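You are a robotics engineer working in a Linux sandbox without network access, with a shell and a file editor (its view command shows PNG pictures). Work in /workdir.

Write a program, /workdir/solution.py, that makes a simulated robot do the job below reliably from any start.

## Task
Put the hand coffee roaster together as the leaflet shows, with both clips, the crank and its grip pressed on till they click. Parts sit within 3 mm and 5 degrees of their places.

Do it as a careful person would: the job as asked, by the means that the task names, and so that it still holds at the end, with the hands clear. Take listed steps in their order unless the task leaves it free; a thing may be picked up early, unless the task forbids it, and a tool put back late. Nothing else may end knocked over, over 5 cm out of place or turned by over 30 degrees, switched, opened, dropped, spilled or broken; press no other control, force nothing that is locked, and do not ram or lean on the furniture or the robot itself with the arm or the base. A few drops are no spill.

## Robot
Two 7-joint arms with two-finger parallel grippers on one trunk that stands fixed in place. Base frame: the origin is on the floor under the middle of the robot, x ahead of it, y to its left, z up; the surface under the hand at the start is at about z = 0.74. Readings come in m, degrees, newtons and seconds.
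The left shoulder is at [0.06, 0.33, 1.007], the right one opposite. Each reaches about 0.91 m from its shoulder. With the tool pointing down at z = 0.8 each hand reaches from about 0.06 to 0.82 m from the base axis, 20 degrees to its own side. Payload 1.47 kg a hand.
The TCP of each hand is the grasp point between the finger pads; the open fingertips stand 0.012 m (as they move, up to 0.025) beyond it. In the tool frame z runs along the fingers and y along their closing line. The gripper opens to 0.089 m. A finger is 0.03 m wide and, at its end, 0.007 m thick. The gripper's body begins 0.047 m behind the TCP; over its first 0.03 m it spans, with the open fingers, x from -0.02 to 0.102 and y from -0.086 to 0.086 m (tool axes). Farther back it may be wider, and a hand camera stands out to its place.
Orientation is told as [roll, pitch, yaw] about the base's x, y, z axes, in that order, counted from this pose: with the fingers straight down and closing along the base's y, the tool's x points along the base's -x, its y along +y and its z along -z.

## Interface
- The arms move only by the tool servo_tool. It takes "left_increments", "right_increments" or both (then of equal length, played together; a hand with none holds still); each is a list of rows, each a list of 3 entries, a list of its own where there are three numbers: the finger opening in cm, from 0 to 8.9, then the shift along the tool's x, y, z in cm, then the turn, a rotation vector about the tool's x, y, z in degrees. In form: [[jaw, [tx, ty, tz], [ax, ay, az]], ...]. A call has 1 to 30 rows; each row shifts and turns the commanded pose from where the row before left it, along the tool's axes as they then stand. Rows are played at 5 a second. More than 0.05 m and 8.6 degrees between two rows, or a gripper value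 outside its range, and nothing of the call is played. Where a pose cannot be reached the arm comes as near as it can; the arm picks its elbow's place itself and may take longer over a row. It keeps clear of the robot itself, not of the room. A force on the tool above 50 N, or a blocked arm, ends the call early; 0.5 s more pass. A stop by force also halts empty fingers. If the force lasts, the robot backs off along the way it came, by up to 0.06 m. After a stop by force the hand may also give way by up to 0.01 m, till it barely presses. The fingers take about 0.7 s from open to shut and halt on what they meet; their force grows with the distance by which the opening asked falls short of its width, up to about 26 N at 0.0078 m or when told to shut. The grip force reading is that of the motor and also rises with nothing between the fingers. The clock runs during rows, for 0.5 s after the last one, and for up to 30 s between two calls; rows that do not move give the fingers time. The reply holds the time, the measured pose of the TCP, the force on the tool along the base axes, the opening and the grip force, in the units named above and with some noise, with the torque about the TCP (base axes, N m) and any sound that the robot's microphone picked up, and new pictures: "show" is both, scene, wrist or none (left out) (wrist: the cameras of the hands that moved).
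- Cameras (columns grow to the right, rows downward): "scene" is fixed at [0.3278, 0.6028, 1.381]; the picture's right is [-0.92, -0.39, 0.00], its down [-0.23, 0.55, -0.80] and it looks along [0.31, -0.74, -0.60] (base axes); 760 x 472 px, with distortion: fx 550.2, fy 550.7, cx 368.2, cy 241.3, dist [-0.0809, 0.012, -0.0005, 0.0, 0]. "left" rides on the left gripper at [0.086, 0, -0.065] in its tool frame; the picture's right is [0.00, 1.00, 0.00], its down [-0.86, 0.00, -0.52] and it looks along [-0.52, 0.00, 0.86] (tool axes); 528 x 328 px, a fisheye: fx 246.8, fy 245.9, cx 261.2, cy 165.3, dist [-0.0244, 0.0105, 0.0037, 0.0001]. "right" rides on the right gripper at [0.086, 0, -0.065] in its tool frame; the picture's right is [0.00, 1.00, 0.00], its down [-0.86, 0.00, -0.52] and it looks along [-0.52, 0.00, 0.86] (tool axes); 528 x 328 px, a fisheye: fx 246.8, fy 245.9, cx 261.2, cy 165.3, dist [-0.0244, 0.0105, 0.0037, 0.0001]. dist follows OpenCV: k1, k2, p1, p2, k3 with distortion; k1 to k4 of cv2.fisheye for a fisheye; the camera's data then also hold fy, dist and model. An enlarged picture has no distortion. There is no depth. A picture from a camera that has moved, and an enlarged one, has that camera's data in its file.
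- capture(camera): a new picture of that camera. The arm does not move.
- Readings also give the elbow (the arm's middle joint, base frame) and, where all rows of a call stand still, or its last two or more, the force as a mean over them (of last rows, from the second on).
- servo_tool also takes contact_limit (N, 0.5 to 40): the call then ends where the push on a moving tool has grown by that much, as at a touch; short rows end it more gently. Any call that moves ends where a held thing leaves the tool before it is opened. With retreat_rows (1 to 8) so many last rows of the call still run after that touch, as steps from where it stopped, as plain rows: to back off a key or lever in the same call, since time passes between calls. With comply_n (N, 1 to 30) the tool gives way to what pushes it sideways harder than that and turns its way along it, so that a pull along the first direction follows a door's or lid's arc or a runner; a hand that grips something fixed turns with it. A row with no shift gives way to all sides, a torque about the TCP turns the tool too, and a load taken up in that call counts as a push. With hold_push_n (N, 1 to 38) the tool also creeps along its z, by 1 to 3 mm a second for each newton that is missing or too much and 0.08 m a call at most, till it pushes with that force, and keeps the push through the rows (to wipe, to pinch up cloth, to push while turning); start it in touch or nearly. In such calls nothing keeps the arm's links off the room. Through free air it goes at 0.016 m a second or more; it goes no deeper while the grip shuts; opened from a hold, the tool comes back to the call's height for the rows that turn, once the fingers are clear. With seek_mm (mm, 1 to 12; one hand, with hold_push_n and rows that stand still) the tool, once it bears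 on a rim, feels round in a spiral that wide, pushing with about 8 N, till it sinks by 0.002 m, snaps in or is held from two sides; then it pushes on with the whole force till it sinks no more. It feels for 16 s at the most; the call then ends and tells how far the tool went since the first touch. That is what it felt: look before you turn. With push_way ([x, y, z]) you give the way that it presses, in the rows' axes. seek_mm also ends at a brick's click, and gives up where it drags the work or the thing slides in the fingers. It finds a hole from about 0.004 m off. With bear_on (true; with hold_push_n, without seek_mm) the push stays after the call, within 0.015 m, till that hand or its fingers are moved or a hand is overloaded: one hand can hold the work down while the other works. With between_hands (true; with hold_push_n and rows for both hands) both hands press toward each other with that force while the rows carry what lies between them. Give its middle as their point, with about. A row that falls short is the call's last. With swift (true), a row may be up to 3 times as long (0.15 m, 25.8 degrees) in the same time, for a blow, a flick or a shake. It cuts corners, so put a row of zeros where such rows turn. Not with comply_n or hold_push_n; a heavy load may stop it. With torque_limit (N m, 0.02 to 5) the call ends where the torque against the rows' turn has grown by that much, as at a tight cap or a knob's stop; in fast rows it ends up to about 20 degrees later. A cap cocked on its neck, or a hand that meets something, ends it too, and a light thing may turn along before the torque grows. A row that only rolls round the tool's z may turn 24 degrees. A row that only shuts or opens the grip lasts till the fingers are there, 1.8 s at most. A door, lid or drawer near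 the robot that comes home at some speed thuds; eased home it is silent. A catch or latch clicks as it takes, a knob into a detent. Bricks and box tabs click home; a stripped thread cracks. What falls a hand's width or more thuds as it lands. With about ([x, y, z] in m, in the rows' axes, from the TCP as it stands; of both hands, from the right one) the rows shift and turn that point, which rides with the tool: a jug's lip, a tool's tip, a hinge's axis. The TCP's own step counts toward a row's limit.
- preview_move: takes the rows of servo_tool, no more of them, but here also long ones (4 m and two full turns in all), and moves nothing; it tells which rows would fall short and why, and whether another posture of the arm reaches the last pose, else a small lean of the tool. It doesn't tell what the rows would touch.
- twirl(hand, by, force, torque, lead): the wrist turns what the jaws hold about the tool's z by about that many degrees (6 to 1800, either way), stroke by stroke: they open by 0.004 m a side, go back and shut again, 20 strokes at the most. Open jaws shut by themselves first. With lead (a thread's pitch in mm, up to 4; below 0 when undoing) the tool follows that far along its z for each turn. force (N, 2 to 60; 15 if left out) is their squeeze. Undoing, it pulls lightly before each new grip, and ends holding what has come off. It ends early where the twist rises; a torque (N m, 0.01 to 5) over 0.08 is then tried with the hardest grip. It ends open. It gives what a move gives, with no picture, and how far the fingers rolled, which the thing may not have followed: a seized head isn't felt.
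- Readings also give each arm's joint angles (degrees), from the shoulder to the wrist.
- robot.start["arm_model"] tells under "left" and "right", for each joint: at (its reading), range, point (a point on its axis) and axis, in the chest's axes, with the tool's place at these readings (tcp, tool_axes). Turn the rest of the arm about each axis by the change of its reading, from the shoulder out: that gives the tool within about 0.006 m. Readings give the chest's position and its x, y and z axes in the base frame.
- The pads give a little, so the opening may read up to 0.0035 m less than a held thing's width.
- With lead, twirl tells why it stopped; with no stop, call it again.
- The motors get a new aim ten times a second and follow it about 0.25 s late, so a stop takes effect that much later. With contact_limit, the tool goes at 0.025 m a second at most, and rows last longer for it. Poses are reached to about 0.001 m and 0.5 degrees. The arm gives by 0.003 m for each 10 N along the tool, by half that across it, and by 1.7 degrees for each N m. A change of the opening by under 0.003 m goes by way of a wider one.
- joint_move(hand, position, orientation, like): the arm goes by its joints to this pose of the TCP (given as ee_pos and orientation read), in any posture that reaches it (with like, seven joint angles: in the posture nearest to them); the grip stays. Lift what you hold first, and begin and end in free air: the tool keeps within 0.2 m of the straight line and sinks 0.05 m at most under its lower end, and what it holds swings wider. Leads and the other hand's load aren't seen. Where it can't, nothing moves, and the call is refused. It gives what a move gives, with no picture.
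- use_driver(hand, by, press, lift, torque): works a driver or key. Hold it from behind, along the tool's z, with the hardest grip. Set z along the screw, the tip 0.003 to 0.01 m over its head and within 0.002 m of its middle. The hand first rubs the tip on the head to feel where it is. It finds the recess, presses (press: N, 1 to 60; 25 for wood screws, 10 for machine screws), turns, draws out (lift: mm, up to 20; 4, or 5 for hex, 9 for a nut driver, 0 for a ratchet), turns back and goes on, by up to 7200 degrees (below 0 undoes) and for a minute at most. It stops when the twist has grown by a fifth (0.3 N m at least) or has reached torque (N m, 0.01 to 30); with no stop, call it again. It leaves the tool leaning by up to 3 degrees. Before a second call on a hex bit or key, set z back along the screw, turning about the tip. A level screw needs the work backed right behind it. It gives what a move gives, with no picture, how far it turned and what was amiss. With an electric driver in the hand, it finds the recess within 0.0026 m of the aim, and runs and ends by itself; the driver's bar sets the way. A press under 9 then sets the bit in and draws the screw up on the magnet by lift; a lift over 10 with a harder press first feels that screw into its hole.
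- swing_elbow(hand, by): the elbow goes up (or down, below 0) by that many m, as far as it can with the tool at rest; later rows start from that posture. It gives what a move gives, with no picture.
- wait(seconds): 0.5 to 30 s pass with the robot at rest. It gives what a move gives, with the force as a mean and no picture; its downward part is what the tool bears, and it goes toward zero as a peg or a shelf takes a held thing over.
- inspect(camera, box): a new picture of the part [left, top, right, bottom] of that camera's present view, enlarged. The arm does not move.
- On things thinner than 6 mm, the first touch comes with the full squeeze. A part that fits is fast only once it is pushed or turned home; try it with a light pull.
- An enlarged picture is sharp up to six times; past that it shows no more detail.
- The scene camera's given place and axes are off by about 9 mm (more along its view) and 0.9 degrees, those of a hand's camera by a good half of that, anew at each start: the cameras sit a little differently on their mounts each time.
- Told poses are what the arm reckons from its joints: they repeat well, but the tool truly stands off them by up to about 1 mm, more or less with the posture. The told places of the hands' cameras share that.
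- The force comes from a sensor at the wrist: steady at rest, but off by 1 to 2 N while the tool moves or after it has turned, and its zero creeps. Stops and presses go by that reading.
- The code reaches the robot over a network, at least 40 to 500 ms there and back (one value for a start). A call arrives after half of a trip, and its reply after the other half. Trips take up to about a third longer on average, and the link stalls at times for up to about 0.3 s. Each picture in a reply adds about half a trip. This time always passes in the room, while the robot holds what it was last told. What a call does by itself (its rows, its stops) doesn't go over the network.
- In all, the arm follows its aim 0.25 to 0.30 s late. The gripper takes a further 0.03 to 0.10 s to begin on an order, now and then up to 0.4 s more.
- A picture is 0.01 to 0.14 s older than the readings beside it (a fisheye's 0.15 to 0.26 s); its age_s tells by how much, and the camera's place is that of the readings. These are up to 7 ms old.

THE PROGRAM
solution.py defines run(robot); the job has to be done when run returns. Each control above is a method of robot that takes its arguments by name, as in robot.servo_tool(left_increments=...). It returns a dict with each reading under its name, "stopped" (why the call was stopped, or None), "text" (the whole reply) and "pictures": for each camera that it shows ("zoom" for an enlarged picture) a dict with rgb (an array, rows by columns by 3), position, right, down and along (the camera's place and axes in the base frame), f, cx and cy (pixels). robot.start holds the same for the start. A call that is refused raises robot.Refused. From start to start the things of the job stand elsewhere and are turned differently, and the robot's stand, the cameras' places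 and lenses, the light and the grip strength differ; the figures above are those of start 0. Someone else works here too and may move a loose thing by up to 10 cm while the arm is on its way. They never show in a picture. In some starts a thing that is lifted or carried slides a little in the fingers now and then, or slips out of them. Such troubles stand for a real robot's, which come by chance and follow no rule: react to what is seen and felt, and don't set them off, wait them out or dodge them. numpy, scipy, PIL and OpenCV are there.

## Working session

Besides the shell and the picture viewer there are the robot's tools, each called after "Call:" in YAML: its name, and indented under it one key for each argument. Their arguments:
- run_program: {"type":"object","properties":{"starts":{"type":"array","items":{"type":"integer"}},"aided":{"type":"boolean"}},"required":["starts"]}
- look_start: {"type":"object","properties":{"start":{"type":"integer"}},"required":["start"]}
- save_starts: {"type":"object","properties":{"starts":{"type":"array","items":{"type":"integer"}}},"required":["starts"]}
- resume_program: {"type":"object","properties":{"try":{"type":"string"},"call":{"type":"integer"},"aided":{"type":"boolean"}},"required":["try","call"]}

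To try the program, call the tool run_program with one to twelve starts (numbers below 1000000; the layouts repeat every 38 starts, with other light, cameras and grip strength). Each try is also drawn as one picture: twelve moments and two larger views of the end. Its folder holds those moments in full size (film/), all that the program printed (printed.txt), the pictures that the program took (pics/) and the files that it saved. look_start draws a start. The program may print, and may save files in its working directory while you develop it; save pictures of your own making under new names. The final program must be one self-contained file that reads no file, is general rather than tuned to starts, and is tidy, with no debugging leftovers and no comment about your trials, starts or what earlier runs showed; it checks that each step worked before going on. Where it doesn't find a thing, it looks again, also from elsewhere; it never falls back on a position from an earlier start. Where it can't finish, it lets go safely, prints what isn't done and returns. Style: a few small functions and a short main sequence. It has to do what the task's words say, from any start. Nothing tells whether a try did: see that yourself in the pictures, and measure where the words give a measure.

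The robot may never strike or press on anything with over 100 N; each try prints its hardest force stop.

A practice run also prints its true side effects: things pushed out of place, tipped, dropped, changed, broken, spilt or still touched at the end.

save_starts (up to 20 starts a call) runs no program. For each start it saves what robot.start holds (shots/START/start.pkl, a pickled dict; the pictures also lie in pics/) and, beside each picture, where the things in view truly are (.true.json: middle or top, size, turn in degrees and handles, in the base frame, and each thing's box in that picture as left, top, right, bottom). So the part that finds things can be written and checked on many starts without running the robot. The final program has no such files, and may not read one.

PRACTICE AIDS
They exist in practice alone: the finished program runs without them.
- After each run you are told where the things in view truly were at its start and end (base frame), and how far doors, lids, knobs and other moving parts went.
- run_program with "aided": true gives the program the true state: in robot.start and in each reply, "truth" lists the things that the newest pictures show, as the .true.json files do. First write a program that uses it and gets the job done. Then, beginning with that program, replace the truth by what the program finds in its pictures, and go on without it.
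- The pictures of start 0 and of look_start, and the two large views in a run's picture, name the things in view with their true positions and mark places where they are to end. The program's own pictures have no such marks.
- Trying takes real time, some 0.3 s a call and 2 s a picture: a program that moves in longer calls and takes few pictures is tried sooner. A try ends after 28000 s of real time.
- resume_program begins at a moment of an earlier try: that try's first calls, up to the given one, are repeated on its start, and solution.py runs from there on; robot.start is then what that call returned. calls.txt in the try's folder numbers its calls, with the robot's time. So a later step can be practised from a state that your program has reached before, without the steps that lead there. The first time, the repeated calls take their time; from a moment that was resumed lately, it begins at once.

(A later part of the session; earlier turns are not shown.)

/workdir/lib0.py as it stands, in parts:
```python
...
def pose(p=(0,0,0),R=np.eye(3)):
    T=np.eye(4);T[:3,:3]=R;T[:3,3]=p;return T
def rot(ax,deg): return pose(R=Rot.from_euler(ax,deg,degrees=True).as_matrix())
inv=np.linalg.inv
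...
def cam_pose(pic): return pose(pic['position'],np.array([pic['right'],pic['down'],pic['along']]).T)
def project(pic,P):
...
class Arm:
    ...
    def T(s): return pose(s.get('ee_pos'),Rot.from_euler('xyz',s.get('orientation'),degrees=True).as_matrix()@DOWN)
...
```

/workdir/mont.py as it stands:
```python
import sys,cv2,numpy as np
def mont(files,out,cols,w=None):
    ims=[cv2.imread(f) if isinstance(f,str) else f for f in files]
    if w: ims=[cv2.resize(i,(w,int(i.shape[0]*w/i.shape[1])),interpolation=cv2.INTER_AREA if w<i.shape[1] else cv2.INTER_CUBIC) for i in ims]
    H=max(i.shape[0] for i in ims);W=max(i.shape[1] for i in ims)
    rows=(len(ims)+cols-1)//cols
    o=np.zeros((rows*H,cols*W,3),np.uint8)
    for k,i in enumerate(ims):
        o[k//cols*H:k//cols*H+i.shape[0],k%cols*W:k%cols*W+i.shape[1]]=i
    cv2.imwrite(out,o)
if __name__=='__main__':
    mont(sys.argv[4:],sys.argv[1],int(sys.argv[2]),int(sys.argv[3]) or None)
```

View /workdir/v/a.png

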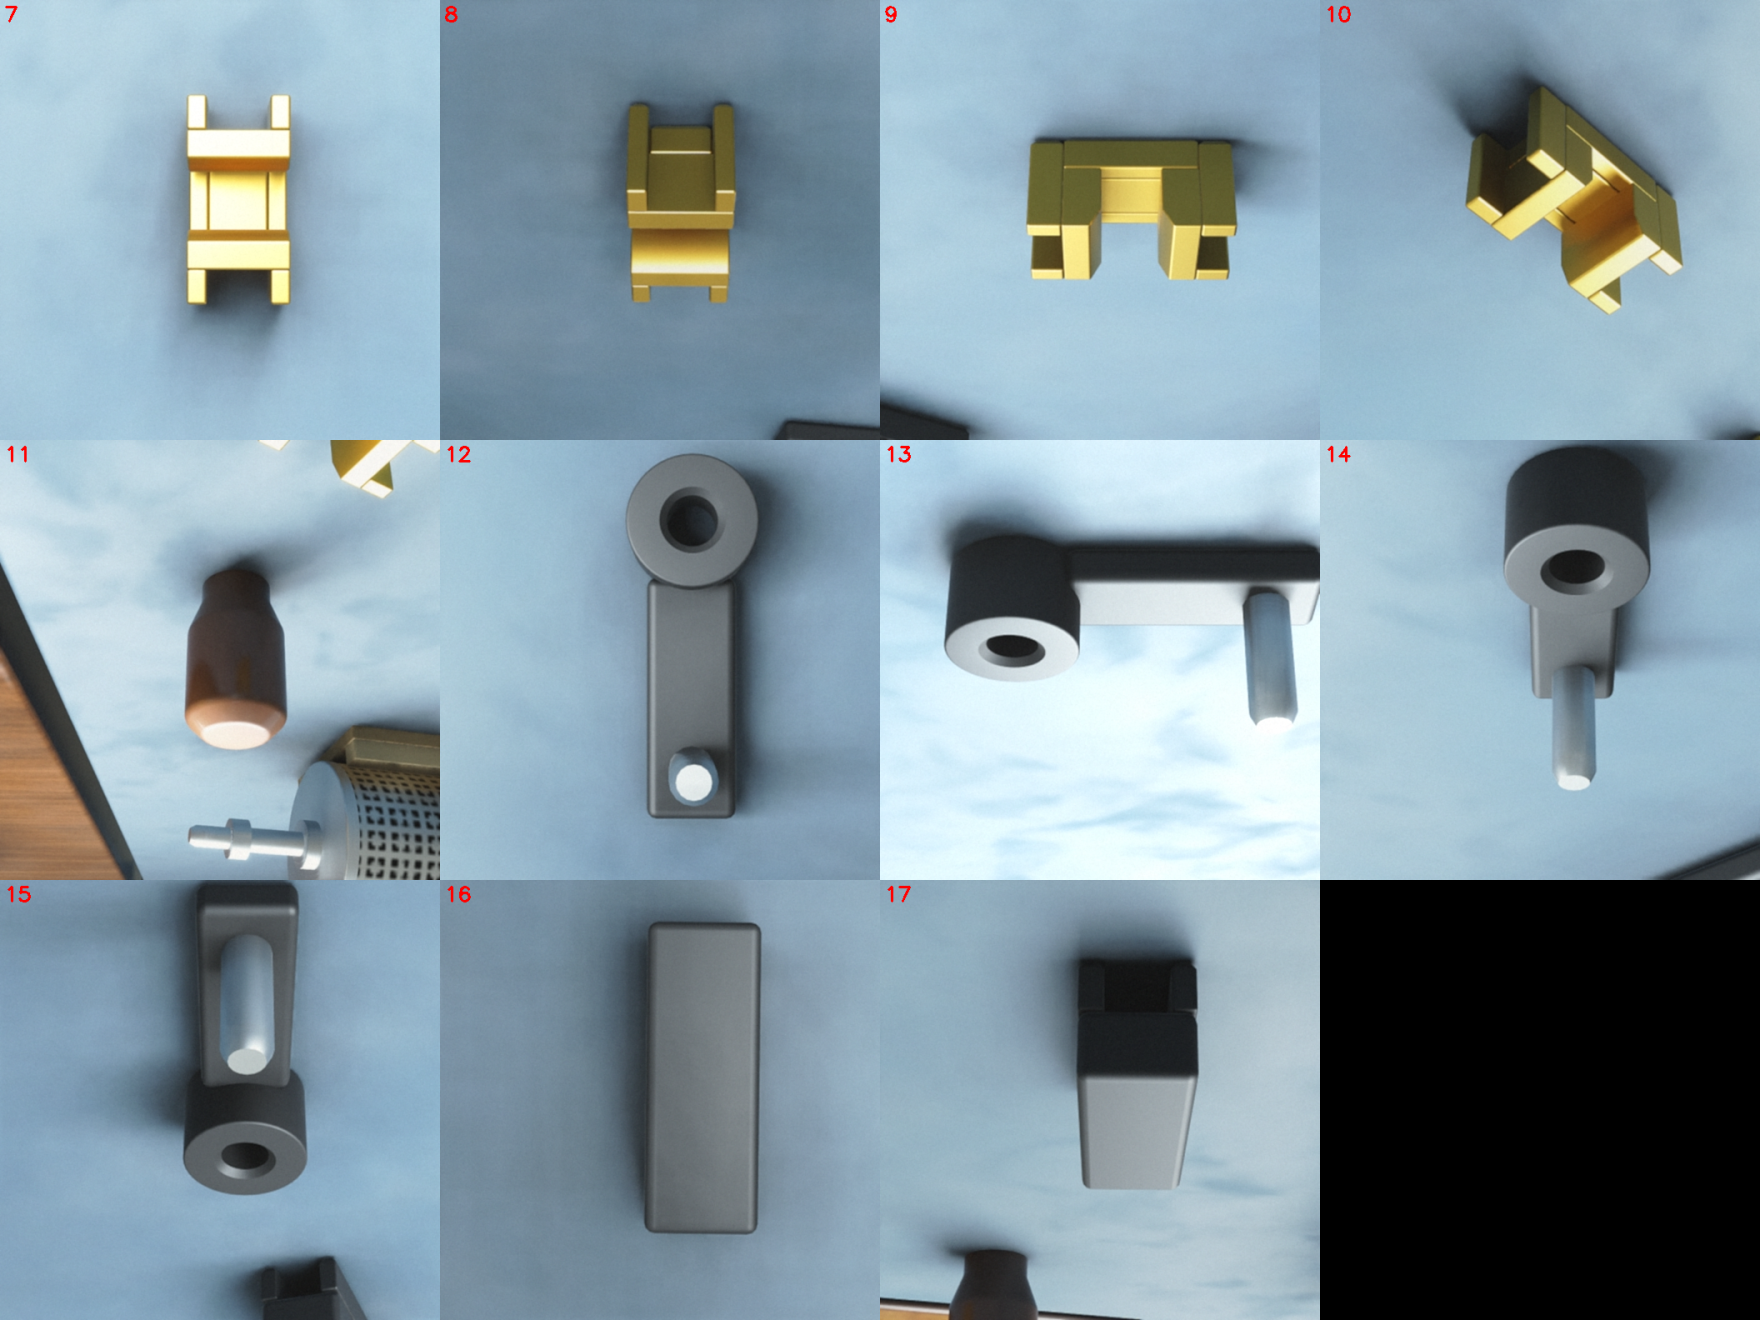

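View /workdir/v/b.png

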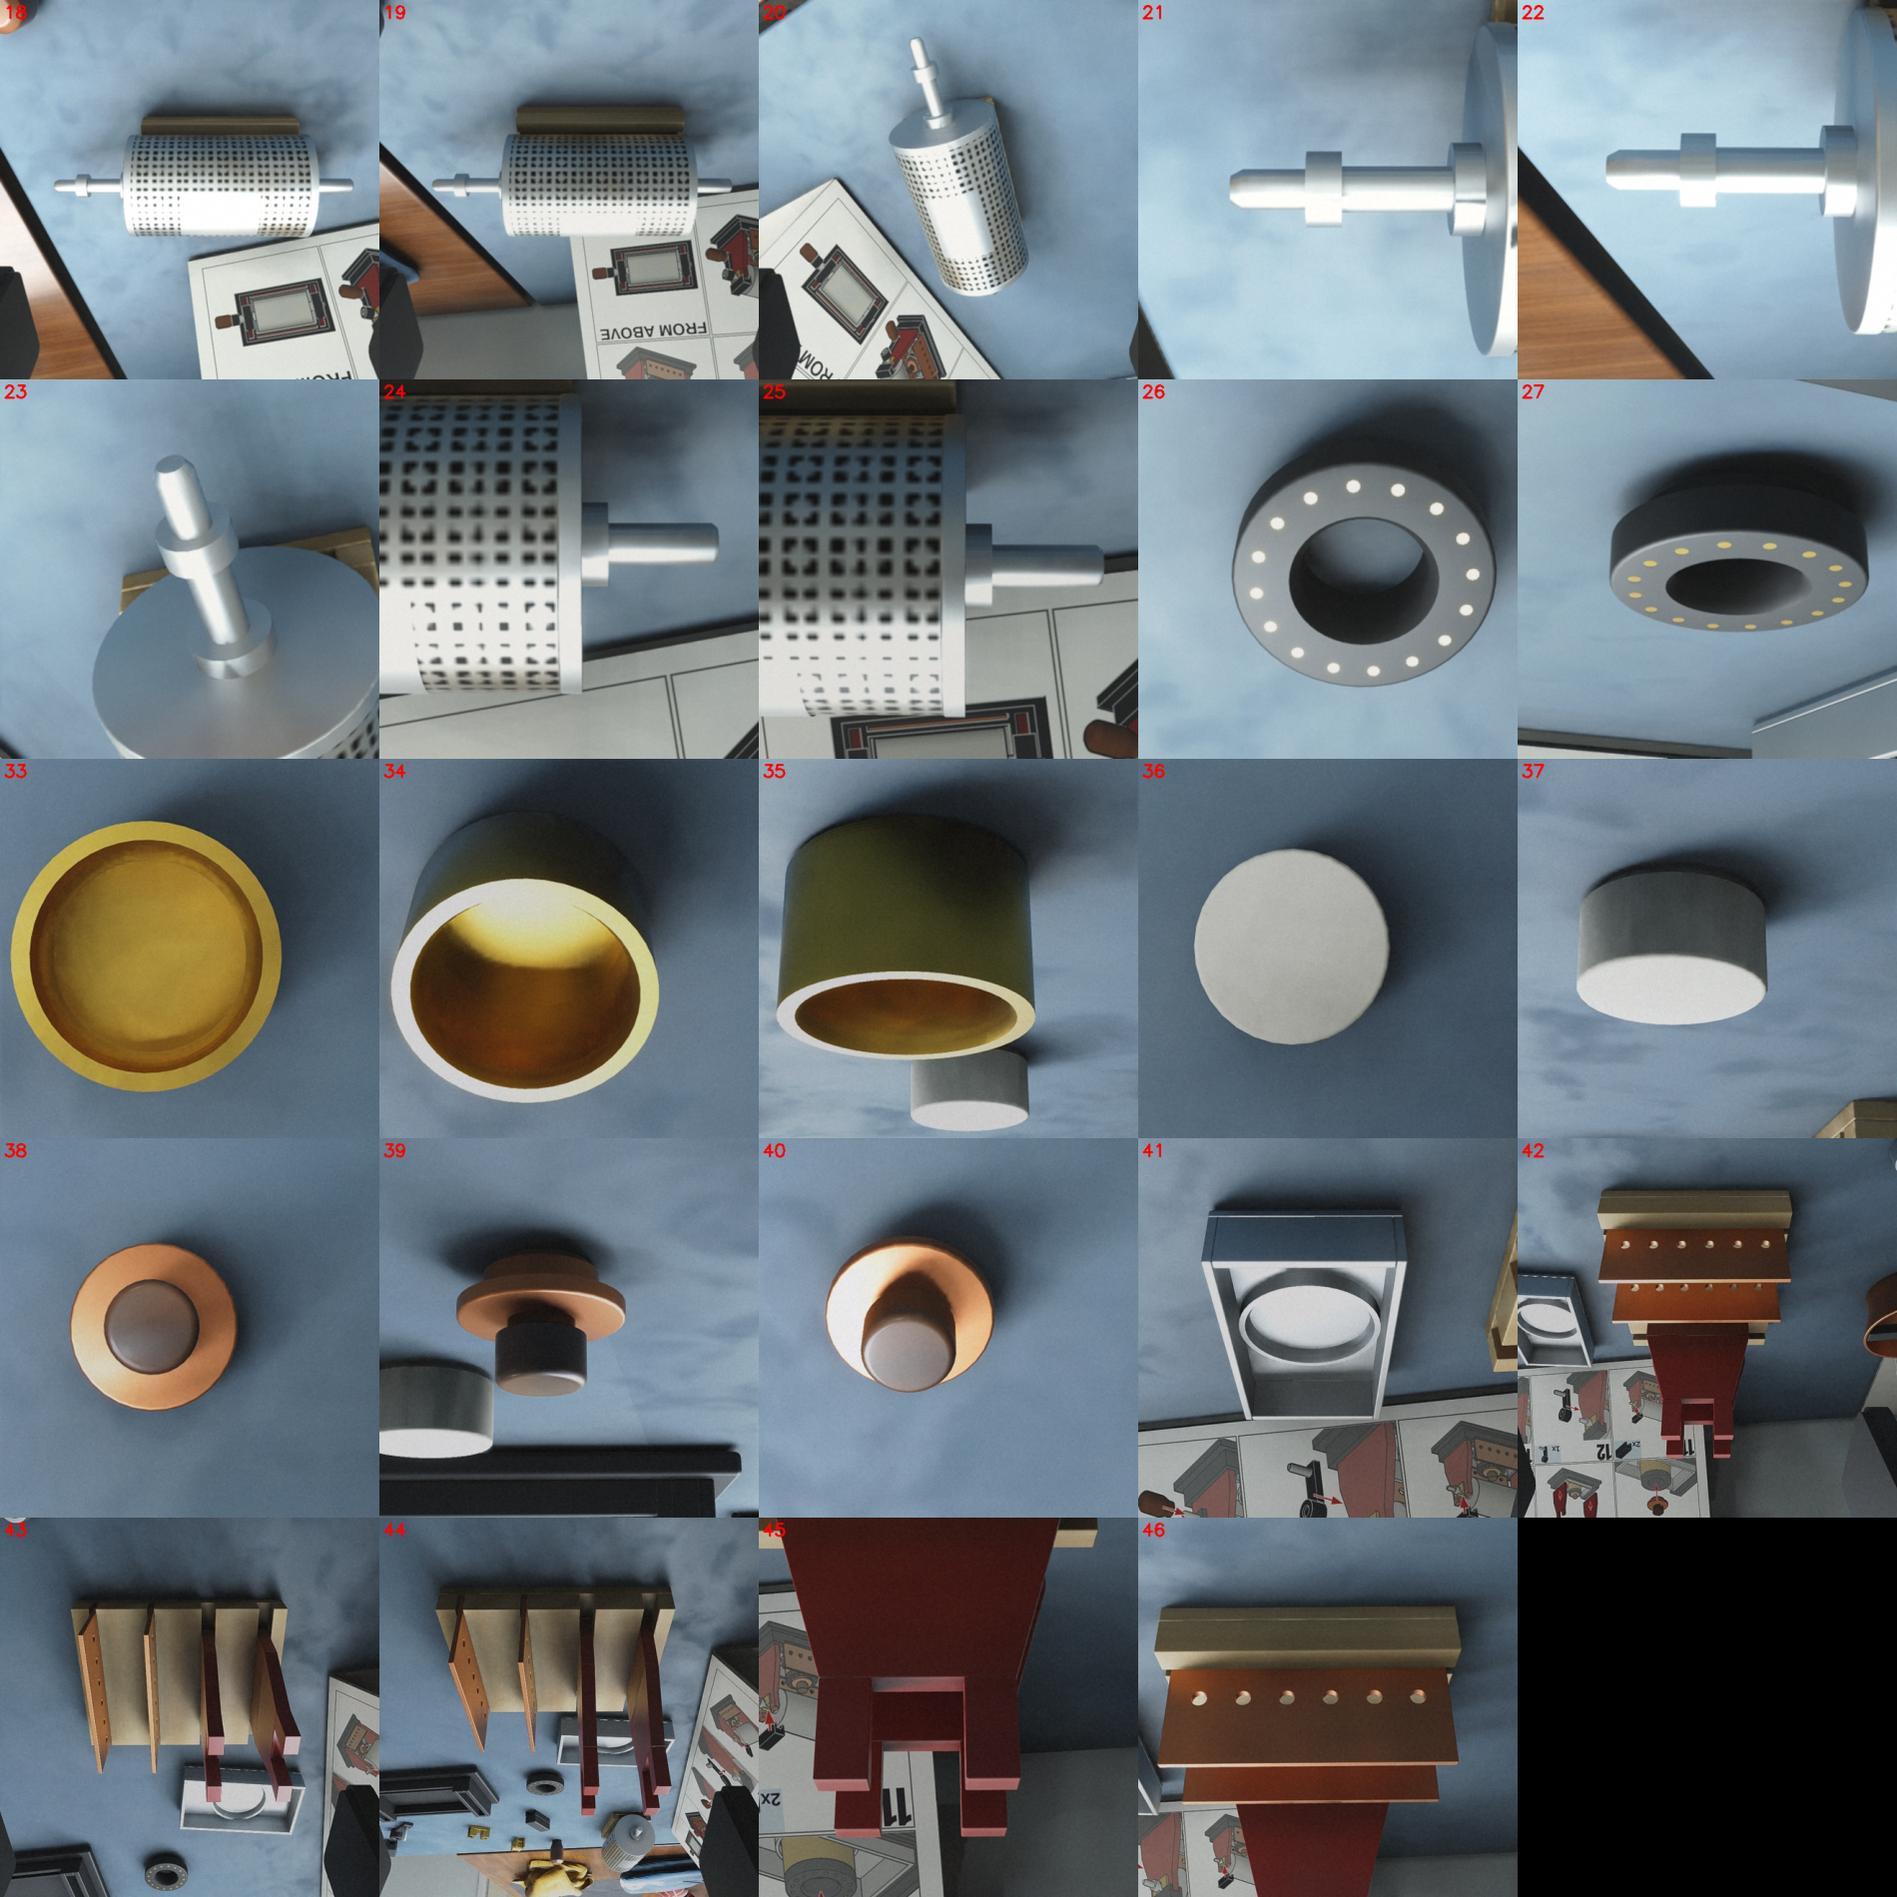

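```bash
cd /workdir; cat > dev.py <<'E'
from lib0 import *
from mont import mont
np.set_printoptions(precision=2,suppress=True,linewidth=170)
def ortho(pic,T,xr,yr,s=8,corr=np.eye(4),grid=5):
    """picture warped onto the plane z=0 of frame T (mm ranges), with a grid"""
    X,Y=np.meshgrid(np.arange(xr[0],xr[1],1/s),np.arange(yr[1],yr[0],-1/s))
    P=np.c_[X.ravel(),Y.ravel(),0*X.ravel()]/1000@T[:3,:3].T+T[:3,3]
    C=cam_pose(pic)@corr;p=dict(pic,position=C[:3,3],right=C[:3,0],down=C[:3,1],along=C[:3,2])
    uv=project(p,P).astype(np.float32).reshape(*X.shape,2)
    im=cv2.remap(pic['rgb'],uv[...,0],uv[...,1],cv2.INTER_CUBIC)[...,::-1]
    im=(255*(im/255.)**.6).astype(np.uint8).copy();o=im.copy()
    for x in range(int(np.ceil(xr[0]/grid))*grid,int(xr[1]),grid):
        u=int(round((x-xr[0])*s));cv2.line(o,(u,0),(u,o.shape[0]),(0,255,0),1)
        if x%(2*grid)==0: cv2.putText(im,str(x),(u+1,12),0,.4,(0,0,255),1)
    for y in range(int(np.ceil(yr[0]/grid))*grid,int(yr[1]),grid):
        v=int(round((yr[1]-y)*s));cv2.line(o,(0,v),(o.shape[1],v),(0,255,0),1)
        if y%(2*grid)==0: cv2.putText(im,str(y),(1,v-1),0,.4,(0,0,255),1)
    return cv2.addWeighted(im,.75,o,.25,0)
E
python3 - <<'E'
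from dev import *
log=pickle.load(open('runs/006_start1/log.pkl','rb'))
log5=pickle.load(open('runs/005_start1/log.pkl','rb'))
a=ortho(log5[1]['pic'],pose([.529,-.045,.768]),(-90,90),(-55,55),6)
b=ortho(log5[6]['pic'],pose([.529,-.045-.042,.74])@rot('x',90),(-90,90),(-10,45),6)
cv2.imwrite('v/a.png',np.vstack([a,b]))
E
```

```text
(no output)
```

View /workdir/v/a.png

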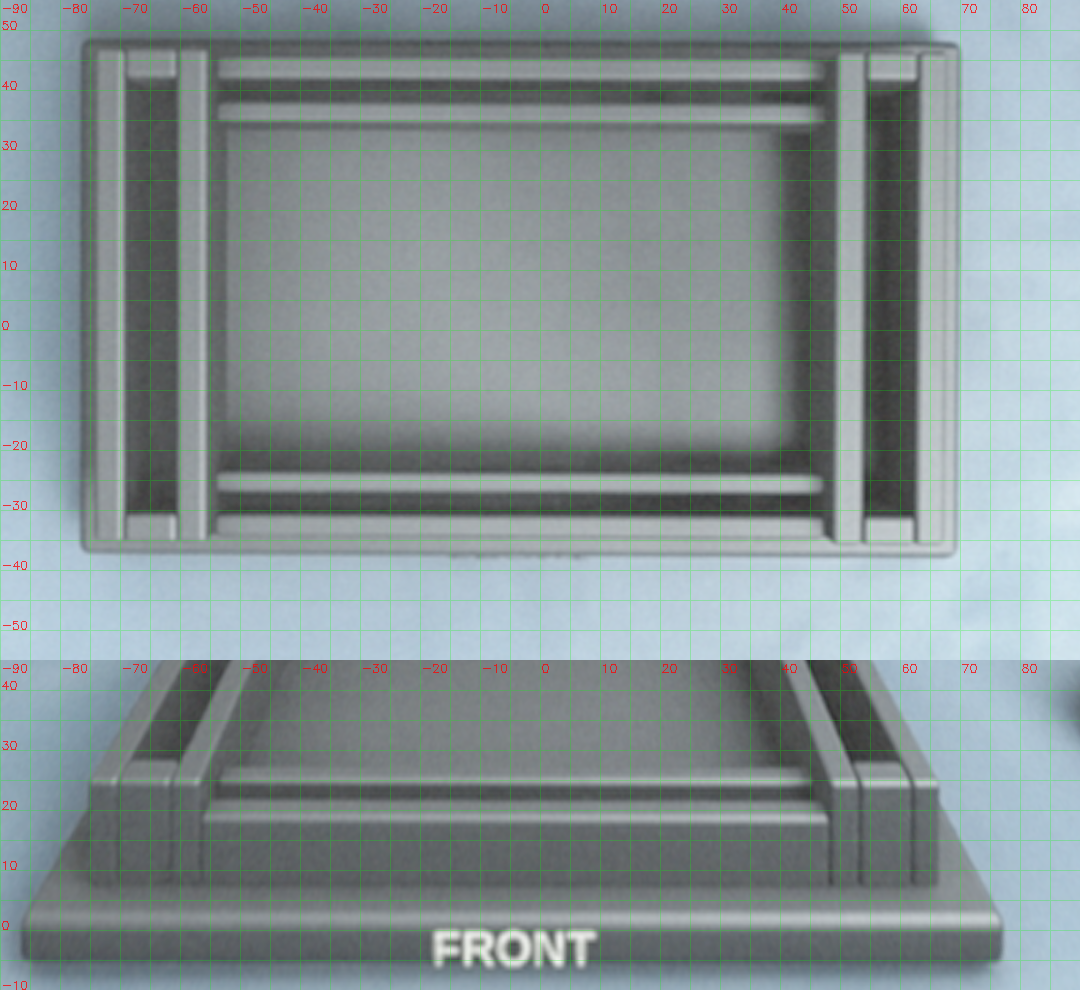

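```bash
cd /workdir; mkdir -p src; cat > src/a_geom.py <<'E'
"""Assembles the hand coffee roaster of the leaflet, guided by the two hand cameras.

Lengths are in millimetres and angles in degrees; poses are 4 x 4 matrices in the base frame.
"""
from dataclasses import dataclass, field
from functools import lru_cache
from itertools import product

import cv2
import numpy as np
from numpy.linalg import inv, norm
from scipy.spatial import ConvexHull
from scipy.spatial.transform import Rotation

TABLE = 740.0


class Trouble(Exception):
    """A step that did not work out."""


# ---------------------------------------------------------------- poses

def frame(origin=(0, 0, 0), axes=np.eye(3)):
    pose = np.eye(4)
    pose[:3, :3], pose[:3, 3] = axes, origin
    return pose


def shift(x=0.0, y=0.0, z=0.0):
    return frame((x, y, z))


def turn(x=0.0, y=0.0, z=0.0):
    """The pose that turns by this rotation vector."""
    return frame(axes=cv2.Rodrigues(np.radians([x, y, z], dtype=float))[0])


def nudge(six):
    return shift(*six[:3]) @ turn(*six[3:])


def offset(pose):
    """The six numbers that nudge() would need for this pose."""
    return np.r_[pose[:3, 3], Rotation.from_matrix(pose[:3, :3]).as_rotvec(degrees=True)]


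def apply(pose, points):
    return np.asarray(points, float) @ pose[:3, :3].T + pose[:3, 3]


def heading(pose):
    return np.degrees(np.arctan2(pose[1, 0], pose[0, 0]))


DOWN = turn(y=180)


# ---------------------------------------------------------------- solid models

def hull_planes(hull):
    return hull.equations[np.unique(hull.equations.round(4), axis=0, return_index=True)[1]]


def hull_edges(hull):
    """Rows of: start, end, and the normals of the two faces that meet there."""
    normals = hull.equations[:, :3]
    return np.array([[*hull.points[np.delete(hull.simplices[a], k)], normals[a], normals[b]]
                     for a, around in enumerate(hull.neighbors) for k, b in enumerate(around)
                     if a < b and normals[a] @ normals[b] < 0.9999])


def span_inside(planes, starts, ways, margin):
    """Where the rays enter and leave a convex body that is grown by the margin."""
    room = margin - planes[:, 3] - starts @ planes[:, :3].T
    slope = ways @ planes[:, :3].T + 1e-12
    reach = room / slope
    return np.where(slope < 0, reach, 0).max(1), np.where(slope > 0, reach, np.inf).min(1)


class Solid:
    """The convex hull of some corners, less that of a hollow."""

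    def __init__(self, corners, hollow=None):
        self.corners, self.hollow_corners = np.array(corners, float), hollow
        hulls = [ConvexHull(c) for c in (corners, hollow) if c is not None]
        self.planes, *self.hollows = [hull_planes(h) for h in hulls]
        self.edges = np.concatenate([hull_edges(h) for h in hulls])

    def moved(self, pose):
        hollow = self.hollow_corners
        return Solid(apply(pose, self.corners), None if hollow is None else apply(pose, hollow))

    def hides(self, points, ways):
        enter, leave = span_inside(self.planes, points, ways, -0.15)
        hit = enter < leave
        for planes in self.hollows:
            first, last = span_inside(planes, points, ways, 0.15)
            hit &= (first > enter) | (last < leave)
        return hit

    def distance(self, points):
        return (points @ self.planes[:, :3].T + self.planes[:, 3]).max(1)


def box(xs, ys, zs):
    """A pair gives the two sides; a single number gives a width about zero."""
    return Solid(list(product(*[(-s / 2, s / 2) if np.isscalar(s) else s for s in (xs, ys, zs)])))


def circles(*profile):
    angles = np.linspace(0, 2 * np.pi, 40, endpoint=False)
    return [(d / 2 * np.cos(a), d / 2 * np.sin(a), z) for d, z in profile for a in angles]


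def disc(diameter, low, high, bore=None, floor=None):
    hollow = circles((bore, floor or low), (bore, high)) if bore else None
    return Solid(circles((diameter, low), (diameter, high)), hollow)


def lathed(*profile):
    """A convex round body, from (diameter, height) pairs."""
    return Solid(circles(*profile))


def plate(outline, thickness):
    return Solid([(x, y, z) for x, z in outline for y in (-thickness / 2, thickness / 2)])


def mirrored(*solids, x=False, y=False):
    signs = product((1, -1) if x else (1,), (1, -1) if y else (1,))
    return [s.moved(np.diag([a, b, 1.0, 1.0])) for a, b in signs for s in solids]


class Shape:
    """A union of solids, with points spread along its edges."""

    def __init__(self, *solids):
        self.solids = solids
        self.corners = np.concatenate([s.corners for s in solids])
        self.low, self.high = self.corners.min(0), self.corners.max(0)
        self.middle, self.radius = (self.low + self.high) / 2, norm(self.high - self.low) / 2
        edges = np.concatenate([s.edges for s in solids])
        lengths = norm(edges[:, 1] - edges[:, 0], axis=1)
        ends = np.cumsum(lengths)
        marks = np.arange(0.2, ends[-1], self.radius / 25)
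        k = np.searchsorted(ends, marks)
        self.tangents = (edges[k, 1] - edges[k, 0]) / lengths[k, None]
        self.points = edges[k, 1] - self.tangents * (ends[k] - marks)[:, None]
        self.normals = edges[k, 2:]
        self.sharp = (edges[k, 2] * edges[k, 3]).sum(1) < 0.85

    def hides(self, points, eye):
        return np.any([s.hides(points, eye - points) for s in self.solids], axis=0)

    def distance(self, points):
        return np.min([s.distance(points) for s in self.solids], axis=0)

    def outline(self, pose, eye, others=()):
        """Points and tangents of the edges that the eye sees past the other (shape, pose) pairs."""
        local = apply(inv(pose), eye)
        facing = np.einsum('nij,nj->ni', self.normals, local - self.points) > 0
        k = np.flatnonzero(self.sharp | (facing[:, 0] != facing[:, 1]))
        for shape, place in ((self, pose), *others):
            k = k[~shape.hides(apply(inv(place) @ pose, self.points[k]), apply(inv(place), eye))]
        return self.points[k], self.tangents[k]
E
cat > src/c_view.py <<'E'


# ---------------------------------------------------------------- pictures

def sample(image, pixels):
    grid = pixels.astype(np.float32).reshape(-1, 2)
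    rows = np.pad(grid, ((0, -len(grid) % 512), (0, 0))).reshape(-1, 512, 2)
    values = cv2.remap(image, rows, None, cv2.INTER_LINEAR)
    return values.reshape(-1, image.shape[2])[:len(grid)].reshape(*pixels.shape[:-1], -1)


def told_camera(picture):
    axes = np.array([picture['right'], picture['down'], picture['along']]).T
    return frame(1000 * np.array(picture['position']), Rotation.from_matrix(axes).as_matrix())


class View:
    """An enlarged picture with the pose of its camera."""

    def __init__(self, picture, correction=np.eye(4)):
        self.rgb, self.f = picture['rgb'], picture['f']
        self.centre = np.array([picture['cx'], picture['cy']])
        self.camera = told_camera(picture) @ correction
        self.eye = self.camera[:3, 3]
        self.tone = np.log(self.rgb.astype(np.float32) + 25)
        self.blurred = {}

    def pixels(self, points):
        seen = (points - self.eye) @ self.camera[:3, :3]
        return self.f * seen[..., :2] / seen[..., 2:] + self.centre

    def shows(self, pixels, border=4):
        return ((pixels > border) & (pixels < np.array(self.rgb.shape[1::-1]) - 1 - border)).all(-1)

    def scale(self, point):
        """Pixels to a millimetre at this point."""
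        return self.f / ((point - self.eye) @ self.camera[:3, 2])

    def trace(self, points, tangents):
        """Pixels of edge points and the edges' normals in the picture."""
        pixels = self.pixels(points)
        along = self.pixels(points + 0.1 * tangents) - pixels
        return pixels, along[..., ::-1] * (1, -1) / (norm(along, axis=-1, keepdims=True) + 1e-9)

    def contrast(self, pixels, normals, blur):
        """How strongly the colour changes across an edge here, and not along it."""
        if blur not in self.blurred:
            smooth = cv2.GaussianBlur(self.tone, (0, 0), blur)
            slopes = [cv2.Sobel(smooth, -1, *order) * blur / 8 for order in ((1, 0), (0, 1))]
            self.blurred[blur] = np.dstack([(slopes[a] * slopes[b]).mean(2) for a, b in ((0, 0), (0, 1), (1, 1))])
        xx, xy, yy = np.moveaxis(sample(self.blurred[blur], pixels), -1, 0)
        nx, ny = normals[..., 0], normals[..., 1]
        across = np.maximum(xx * nx * nx + 2 * xy * nx * ny + yy * ny * ny, 0)
        return np.maximum(np.sqrt(across) - np.sqrt(np.maximum(xx + yy - across, 0)), 0)


def saturate(contrast):
    return contrast ** 2 / (contrast ** 2 + 0.02 ** 2)


def nearest_edges(view, pixels, normals, reach):
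    """For each point: the step along its normal to the likeliest edge, and that edge's weight."""
    steps = np.linspace(-2.5, 2.5, 2 * int(5 * reach) + 1) * reach
    profile = view.contrast(pixels[:, None] + normals[:, None] * steps[:, None], normals[:, None], 1.0)
    before, here, after = profile[:, :-2], profile[:, 1:-1], profile[:, 2:]
    merit = saturate(here) * (here >= before) * (here > after) * np.exp(-0.5 * (steps[1:-1] / reach) ** 2)
    k = np.arange(len(pixels)), merit.argmax(1)
    fine = 0.5 * (after[k] - before[k]) / np.maximum(2 * here[k] - before[k] - after[k], 1e-6)
    return steps[k[1] + 1] + fine.clip(-0.5, 0.5) * (steps[1] - steps[0]), merit[k]


def fit_edges(shots, place, freedom, reaches=(6, 4, 3, 2, 2, 1.5, 1.5, 1.2)):
    """The numbers x that lay the outlines, at place(x, view), onto the edges of the views.

    shots holds (view, points, tangents); freedom tells how far each number is likely to stray
    from zero. Also gives the share of the outlines that the pictures bear out.
    """
    freedom = np.array(freedom, float)
    x, steps = np.zeros(len(freedom)), np.diag(freedom) * 1e-3
    for reach in reaches:
        matrix, pull, merits = np.eye(len(x)), -x / np.maximum(freedom, 1e-9), []
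        for view, points, tangents in shots:
            pose = place(x, view)
            pixels, normals = view.trace(apply(pose, points), tangents @ pose[:3, :3].T)
            miss, merit = nearest_edges(view, pixels, normals, reach)
            slopes = np.array([((view.pixels(apply(place(x + s, view), points)) - pixels) * normals).sum(1)
                               for s in steps]) * 1e3
            weighted = slopes * merit / (3 * reach) ** 2
            matrix, pull = matrix + weighted @ slopes.T, pull + weighted @ miss
            merits.append(merit)
        x += np.linalg.solve(matrix, pull) * freedom
    return x, np.concatenate(merits).mean()


def visible_outline(view, shape, pose, others=()):
    points, tangents = shape.outline(pose, view.eye, others)
    shown = view.shows(view.pixels(apply(pose, points)))
    return points[shown], tangents[shown]


def search(view, shape, pose, trials, others=(), blur=2.0):
    """Scores of the poses pose @ trial, for trials near enough to share one outline."""
    points, tangents = visible_outline(view, shape, pose, others)
    if len(points) < 20:
        return np.zeros(len(trials))
    k = np.linspace(0, len(points) - 1, min(len(points), 250)).astype(int)
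    poses = pose @ trials
    axes = poses[:, :3, :3].transpose(0, 2, 1)
    pixels, normals = view.trace(points[k] @ axes + poses[:, None, :3, 3], tangents[k] @ axes)
    return saturate(view.contrast(pixels, normals, blur) / 2).mean(1)
E
cat > dev2.py <<'E'
import pickle,glob,time
for f in sorted(glob.glob('/workdir/src/[a-c]_*.py')): exec(compile(open(f).read(),f,'exec'))
from mont import mont
np.set_printoptions(precision=2,suppress=True,linewidth=170)
def draw(view,items,others=(),s=1,crop=None,gamma=.7):
    im=cv2.resize((255*(view.rgb[...,::-1]/255.)**gamma).astype(np.uint8),None,fx=s,fy=s,interpolation=cv2.INTER_CUBIC)
    for shape,pose in items:
        p,t=visible_outline(view,shape,pose,[o for o in list(items)+list(others) if o[1] is not pose or o[0] is not shape])
        for u in (view.pixels(apply(pose,p))+.5)*s-.5: cv2.circle(im,tuple(int(round(a*16)) for a in u),12,(0,0,255),-1,cv2.LINE_AA,4)
    return im
def grid(r,step,yaws=(0,)):
    a=np.arange(-r,r+.01,step);return np.array([shift(x,y)@turn(z=w) for x in a for y in a for w in yaws])
E
cat > t1.py <<'E'
from dev2 import *
log=pickle.load(open('runs/006_start1/log.pkl','rb'));log5=pickle.load(open('runs/005_start1/log.pkl','rb'))
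def base(a=52.5,b=57.3,c=65.9,d=70.7,e=36.5,f=41,g=30,h=33.5,i=37.5,j=41,k=22,l=8,m=28,px=160,py=94):
    return Shape(box(px,py,(0,l)),*mirrored(box((a,b),2*f,(l,m)),box((c,d),2*f,(l,m)),x=True),
      *mirrored(box((b,c),(e,f),(l,m)),x=True,y=True),*mirrored(box(2*a,(g,h),(l,k)),box(2*a,(i,j),(l,k)),y=True))
def calib(pics,B,P0):
    views=[View(p) for p in pics];first=[]
    for v in views:
        g=grid(12,1);s=search(v,B,P0,g);P=P0@g[s.argmax()]
        o=visible_outline(v,B,P)
        x,q=fit_edges([(v,*o)],lambda x,v:P@nudge(x),[3,3,5,1,1,1]);first.append(P@nudge(x))
    from scipy.optimize import least_squares
    def place(x,v): return v.camera@inv(v.camera@nudge(x[:6]))@P0@shift(x[6],x[7])@turn(z=x[8])
    def res(x): return np.r_[np.concatenate([((v.pixels(apply(place(x,v),B.corners[::5]))-v.pixels(apply(P,B.corners[::5])))).ravel() for v,P in zip(views,first)]),x[:6]/[5,5,5,.5,.5,.5]]
    x0=least_squares(res,np.zeros(9),loss='soft_l1').x
    shots=[(v,*visible_outline(v,B,place(x0,v))) for v in views]
    x,q=fit_edges(shots,lambda x,v:place(x0+x,v),[5,5,5,.5,.5,.5,5,5,2],(2,2,1.5,1.5,1.2,1.2,1.2))
    x=x+x0
    return x,q
if __name__=='__main__':
    B=base();P0=shift(529,-45,740);out={}
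    for name,pics in [('r spin',[l['pic'] for l in log[:4]]),('r all',[l['pic'] for l in log[:7]]),('r5',[l['pic'] for l in log5[:7]]),('l spin',[l['pic'] for l in log[28:32]]),('l all',[l['pic'] for l in log[28:33]])]:
        t=time.time();x,q=calib(pics,B,P0);print(name,x,q,time.time()-t);out[name]=x
        P=P0@shift(x[6],x[7])@turn(z=x[8])
        for p in pics:
            v=View(p,nudge(x[:6]));y,q=fit_edges([(v,*visible_outline(v,B,P))],lambda y,v:P@nudge(y),[3,3,3,0,0,1],(2,1.5,1.2,1.2));print('   ',y[[0,1,2,5]],round(q,2))
    pickle.dump(out,open('cal1.pkl','wb'))
    x=out['r all'];P=P0@shift(x[6],x[7])@turn(z=x[8])
    mont([draw(View(log[i]['pic'],nudge(x[:6])),[(B,P)],s=2)[150:900,100:956] for i in (4,5)],'v/a.png',2)
E
python3 t1.py
```

```text
r spin [-2.87  3.61  0.33  0.27 -0.48 -0.03  0.1   1.47 -0.2 ] 0.6270478656688253 0.8854665756225586
    [ 0.   -0.02  0.56  0.01] 0.68
    [-0.19 -0.11 -0.48  0.13] 0.64
    [-0.29 -0.03 -0.83 -0.04] 0.64
    [-0.05 -0.03  0.25  0.05] 0.62
r all [-2.85  4.87  0.07  0.47 -0.27 -1.    0.46  1.48  0.73] 0.5780834797764673 1.1717994213104248
    [-0.22 -0.01  0.99  0.02] 0.69
    [-0.55 -0.22  0.06  0.2 ] 0.63
    [ 0.37 -0.1  -0.55 -0.03] 0.72
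    [-0.4   0.08  0.79  0.1 ] 0.62
    [ 0.49  0.7  -0.47 -0.43] 0.49
    [-0.    0.02 -0.31 -0.03] 0.65
    [ 0.13  0.08 -0.49  0.08] 0.67
r5 [ 2.41  3.89  0.07  0.14 -1.69  1.71  0.15  0.92 -2.26] 0.5656516390025018 1.0707156658172607
    [ 0.21  0.05  0.49 -0.07] 0.69
    [-0.07  0.02 -0.22  0.21] 0.66
    [ 0.07 -0.2  -0.05 -0.09] 0.64
    [-0.51  0.38  0.37 -0.14] 0.59
    [ 0.78  0.06  1.14 -0.2 ] 0.47
    [-0.03 -0.32 -0.38 -0.01] 0.63
    [-0.22  0.28 -0.19  0.39] 0.55
l spin [ 6.86  2.76 -1.29  0.31  0.24  0.4   0.81  0.06 -0.12] 0.601238617179926 0.6298074722290039
    [ 0.34  0.11  0.01 -0.18] 0.71
    [-0.37 -0.4   0.04 -0.08] 0.64
    [ 0.09  0.29 -0.45  0.34] 0.73
    [-0.21 -0.46 -0.31 -0.24] 0.6
l all [ 5.39  1.36 -1.34  0.03  0.72 -0.32  0.81  0.03  0.64] 0.6048725029592867 0.7928900718688965
    [ 0.29  0.13 -0.02 -0.06] 0.71
    [-0.36 -0.4  -0.11  0.02] 0.64
    [ 0.03  0.35 -0.63  0.44] 0.72
    [-0.23 -0.42 -0.49 -0.2 ] 0.61
    [-0.14 -0.1   0.26 -0.21] 0.65
```

View /workdir/v/a.png

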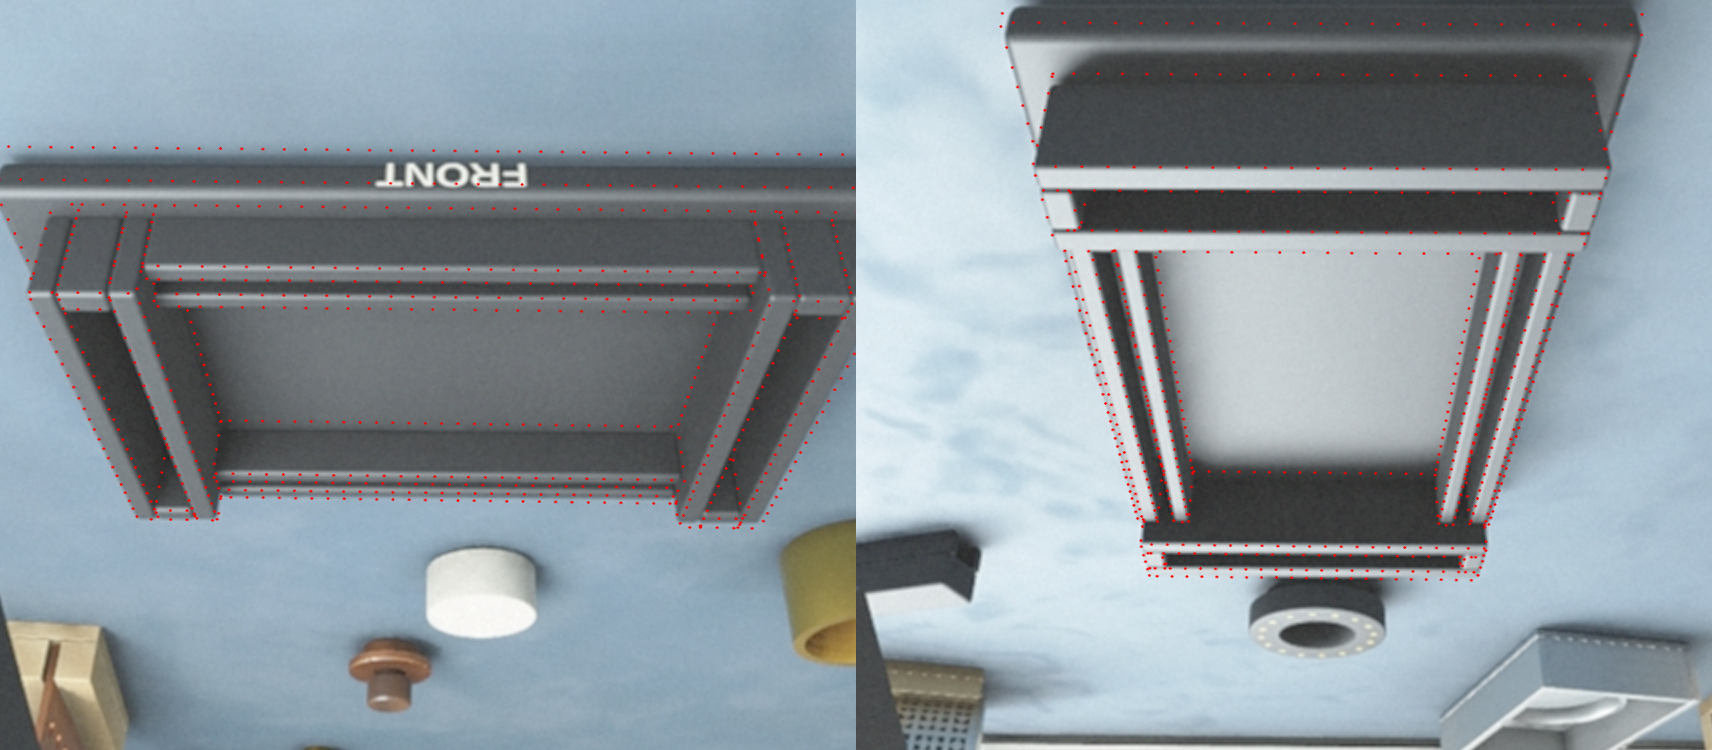

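```bash
cd /workdir; cat >> dev2.py <<'E'
def fit_general(shots,locate,freedom,reaches=(6,4,3,2,2,1.5,1.5,1.2),x=None):
    """shots: (view,points,tangents,extra); locate(x,k,points,extra)->world pts"""
    freedom=np.array(freedom,float);x=np.zeros(len(freedom)) if x is None else x.copy();steps=np.diag(freedom)*1e-3
    for reach in reaches:
        M,pull,ms=np.eye(len(x)),-x/np.maximum(freedom,1e-9),[]
        for k,(view,p,t,e) in enumerate(shots):
            W=locate(x,k,p,e);Tn=(locate(x,k,p+.01*t,e)-W)*100
            px,n=view.trace(W,Tn);miss,m=nearest_edges(view,px,n,reach)
            S=np.array([((view.pixels(locate(x+s,k,p,e))-px)*n).sum(1) for s in steps])*1e3
            w=S*m/(3*reach)**2;M=M+w@S.T;pull=pull+w@miss;ms.append(m)
        x+=np.linalg.solve(M,pull)*freedom
    return x,np.array([m.mean() for m in ms]),np.sqrt(np.diag(inv(M)))*freedom
def bis(shape,p):
    from scipy.spatial import cKDTree
    k=cKDTree(shape.points).query(p)[1];b=shape.normals[k].sum(1);return b/norm(b,axis=1,keepdims=True)*shape.sharp[k,None]
E
cat > t2.py <<'E'
from t1 import *
pics=[l['pic'] for l in log[:7]]+[l['pic'] for l in log5[:7]]+[l['pic'] for l in log[28:33]]
cal=pickle.load(open('cal1.pkl','rb'))
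g=dict(a=52.5,b=57.3,c=65.9,d=70.7,e=36.5,f=41,g=30,h=33.5,i=37.5,j=40.9,k=22,l=8,m=28)
P0=shift(529,-45,740)
views=[View(p,nudge(cal['r all' if i<14 else 'l all'][:6])) for i,p in enumerate(pics)]
Ps=[]
B=base(**g)
for v in views:
    gg=grid(4,.5);P=P0@gg[search(v,B,P0,gg).argmax()];Ps.append(P)
dl=np.array([.3,.6])
for it in range(4):
    B=base(**g);names=list(g)[:-1]
    shots=[]
    for v,P in zip(views,Ps):
        p,t=visible_outline(v,B,P);shots.append((v,p,t,(bis(B,p),(np.abs(p[:,0])>78)|(np.abs(p[:,1])>45))))
    def locate(x,k,p,e):
        n={a:g[a]+x[i] for i,a in enumerate(names)};q=p.copy()
        def w(ax,keys,end):
            o=[0]+[g[a] for a in keys]+[end];m=[0]+[n[a] for a in keys]+[end]
            s=np.argsort(o);q[:,ax]=np.sign(p[:,ax])*np.interp(np.abs(p[:,ax]),np.array(o)[s],np.array(m)[s])
        w(0,'abcd',80);w(1,'ghiejf',47);w(2,'lk',28)
        q-=e[0]*np.where(e[1],dl[1]+x[13],dl[0]+x[12])[:,None]
        return apply(Ps[k]@nudge(x[14+6*k:20+6*k]),q)
    x,q,sd=fit_general(shots,locate,[1]*12+[.3,.3]+[3,3,3,2,2,2]*len(views),(3,2,1.5,1.5,1.2,1.2))
    for i,a in enumerate(names): g[a]+=x[i]
    dl+=x[12:14];Ps=[P@nudge(x[14+6*k:20+6*k]) for k,P in enumerate(Ps)]
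    print({a:round(float(b),2) for a,b in g.items()},dl,q)
for P in Ps: print(offset(inv(P0)@P))
pickle.dump((g,[inv(v.camera)@P for v,P in zip(views,Ps)]),open('base1.pkl','wb'))
B=base(**g)
mont([draw(views[i],[(B,Ps[i])],s=2)[150:900,100:956] for i in (4,5)],'v/a.png',2)
E
time python3 t2.py
```

```text
{'a': 52.49, 'b': 57.19, 'c': 66.15, 'd': 70.82, 'e': 36.55, 'f': 41.11, 'g': 30.1, 'h': 33.41, 'i': 37.4, 'j': 41.11, 'k': 21.26, 'l': 9.37, 'm': 28.0} [0.17 0.55] [0.72 0.65 0.77 0.7  0.64 0.71 0.73 0.67 0.7  0.74 0.48 0.71 0.64 0.72 0.77 0.74 0.61 0.63 0.75]
{'a': 52.6, 'b': 57.27, 'c': 66.32, 'd': 70.91, 'e': 36.59, 'f': 41.19, 'g': 30.09, 'h': 33.41, 'i': 37.41, 'j': 41.15, 'k': 21.53, 'l': 10.04, 'm': 28.0} [0.13 0.67] [0.72 0.66 0.77 0.73 0.73 0.73 0.74 0.68 0.71 0.76 0.51 0.71 0.65 0.74 0.76 0.76 0.6  0.66 0.78]
{'a': 52.66, 'b': 57.27, 'c': 66.4, 'd': 70.91, 'e': 36.63, 'f': 41.15, 'g': 30.14, 'h': 33.37, 'i': 37.45, 'j': 41.11, 'k': 21.53, 'l': 10.15, 'm': 28.0} [0.08 0.67] [0.72 0.66 0.76 0.73 0.72 0.73 0.74 0.68 0.7  0.76 0.56 0.7  0.65 0.73 0.76 0.76 0.6  0.66 0.78]
{'a': 52.69, 'b': 57.29, 'c': 66.44, 'd': 70.93, 'e': 36.64, 'f': 41.14, 'g': 30.15, 'h': 33.36, 'i': 37.46, 'j': 41.11, 'k': 21.56, 'l': 10.22, 'm': 28.0} [0.06 0.67] [0.73 0.68 0.76 0.73 0.72 0.73 0.73 0.68 0.69 0.76 0.58 0.7  0.65 0.72 0.76 0.75 0.59 0.67 0.79]
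[ 1.21  1.75 -0.67  0.75 -0.85  0.7 ]
[-0.02  1.07 -0.32  0.21  0.08  0.96]
[ 1.19  1.57 -0.15  0.8  -0.72  0.68]
[ 0.12  1.98  0.23  0.39 -0.11  0.81]
[ 0.84  2.11 -0.89 -0.18 -0.5   0.66]
[ 0.48  1.49 -0.29 -0.19  0.29  0.69]
[ 0.74  1.75 -0.79  1.01 -0.52  0.8 ]
[-4.31  1.53 -0.29  0.45  0.52  0.79]
[-0.49  1.6  -0.75  0.38  0.55  0.74]
[-0.35  1.19 -0.89  0.1   0.01  0.69]
[ 0.72  3.03 -2.41  3.57 -1.23  1.16]
[ 1.52 -2.23 -0.73 -0.93  0.21  0.45]
[ 0.85  0.51 -1.05  0.01 -0.56  0.83]
[-0.3   1.08 -1.24 -0.16 -0.58  0.66]
[ 1.24  0.24 -0.53  0.24  0.18  0.61]
[ 0.54  0.04 -0.66  0.51 -0.17  0.56]
[ 1.02  3.14 -0.6  -1.16 -0.28  1.18]
[ 0.66 -0.97 -1.06 -0.09  0.16  0.34]
[ 1.62 -0.15 -0.09 -0.35  0.01  0.41]
real	0m13.970s
user	0m26.226s
sys	0m0.331s
```

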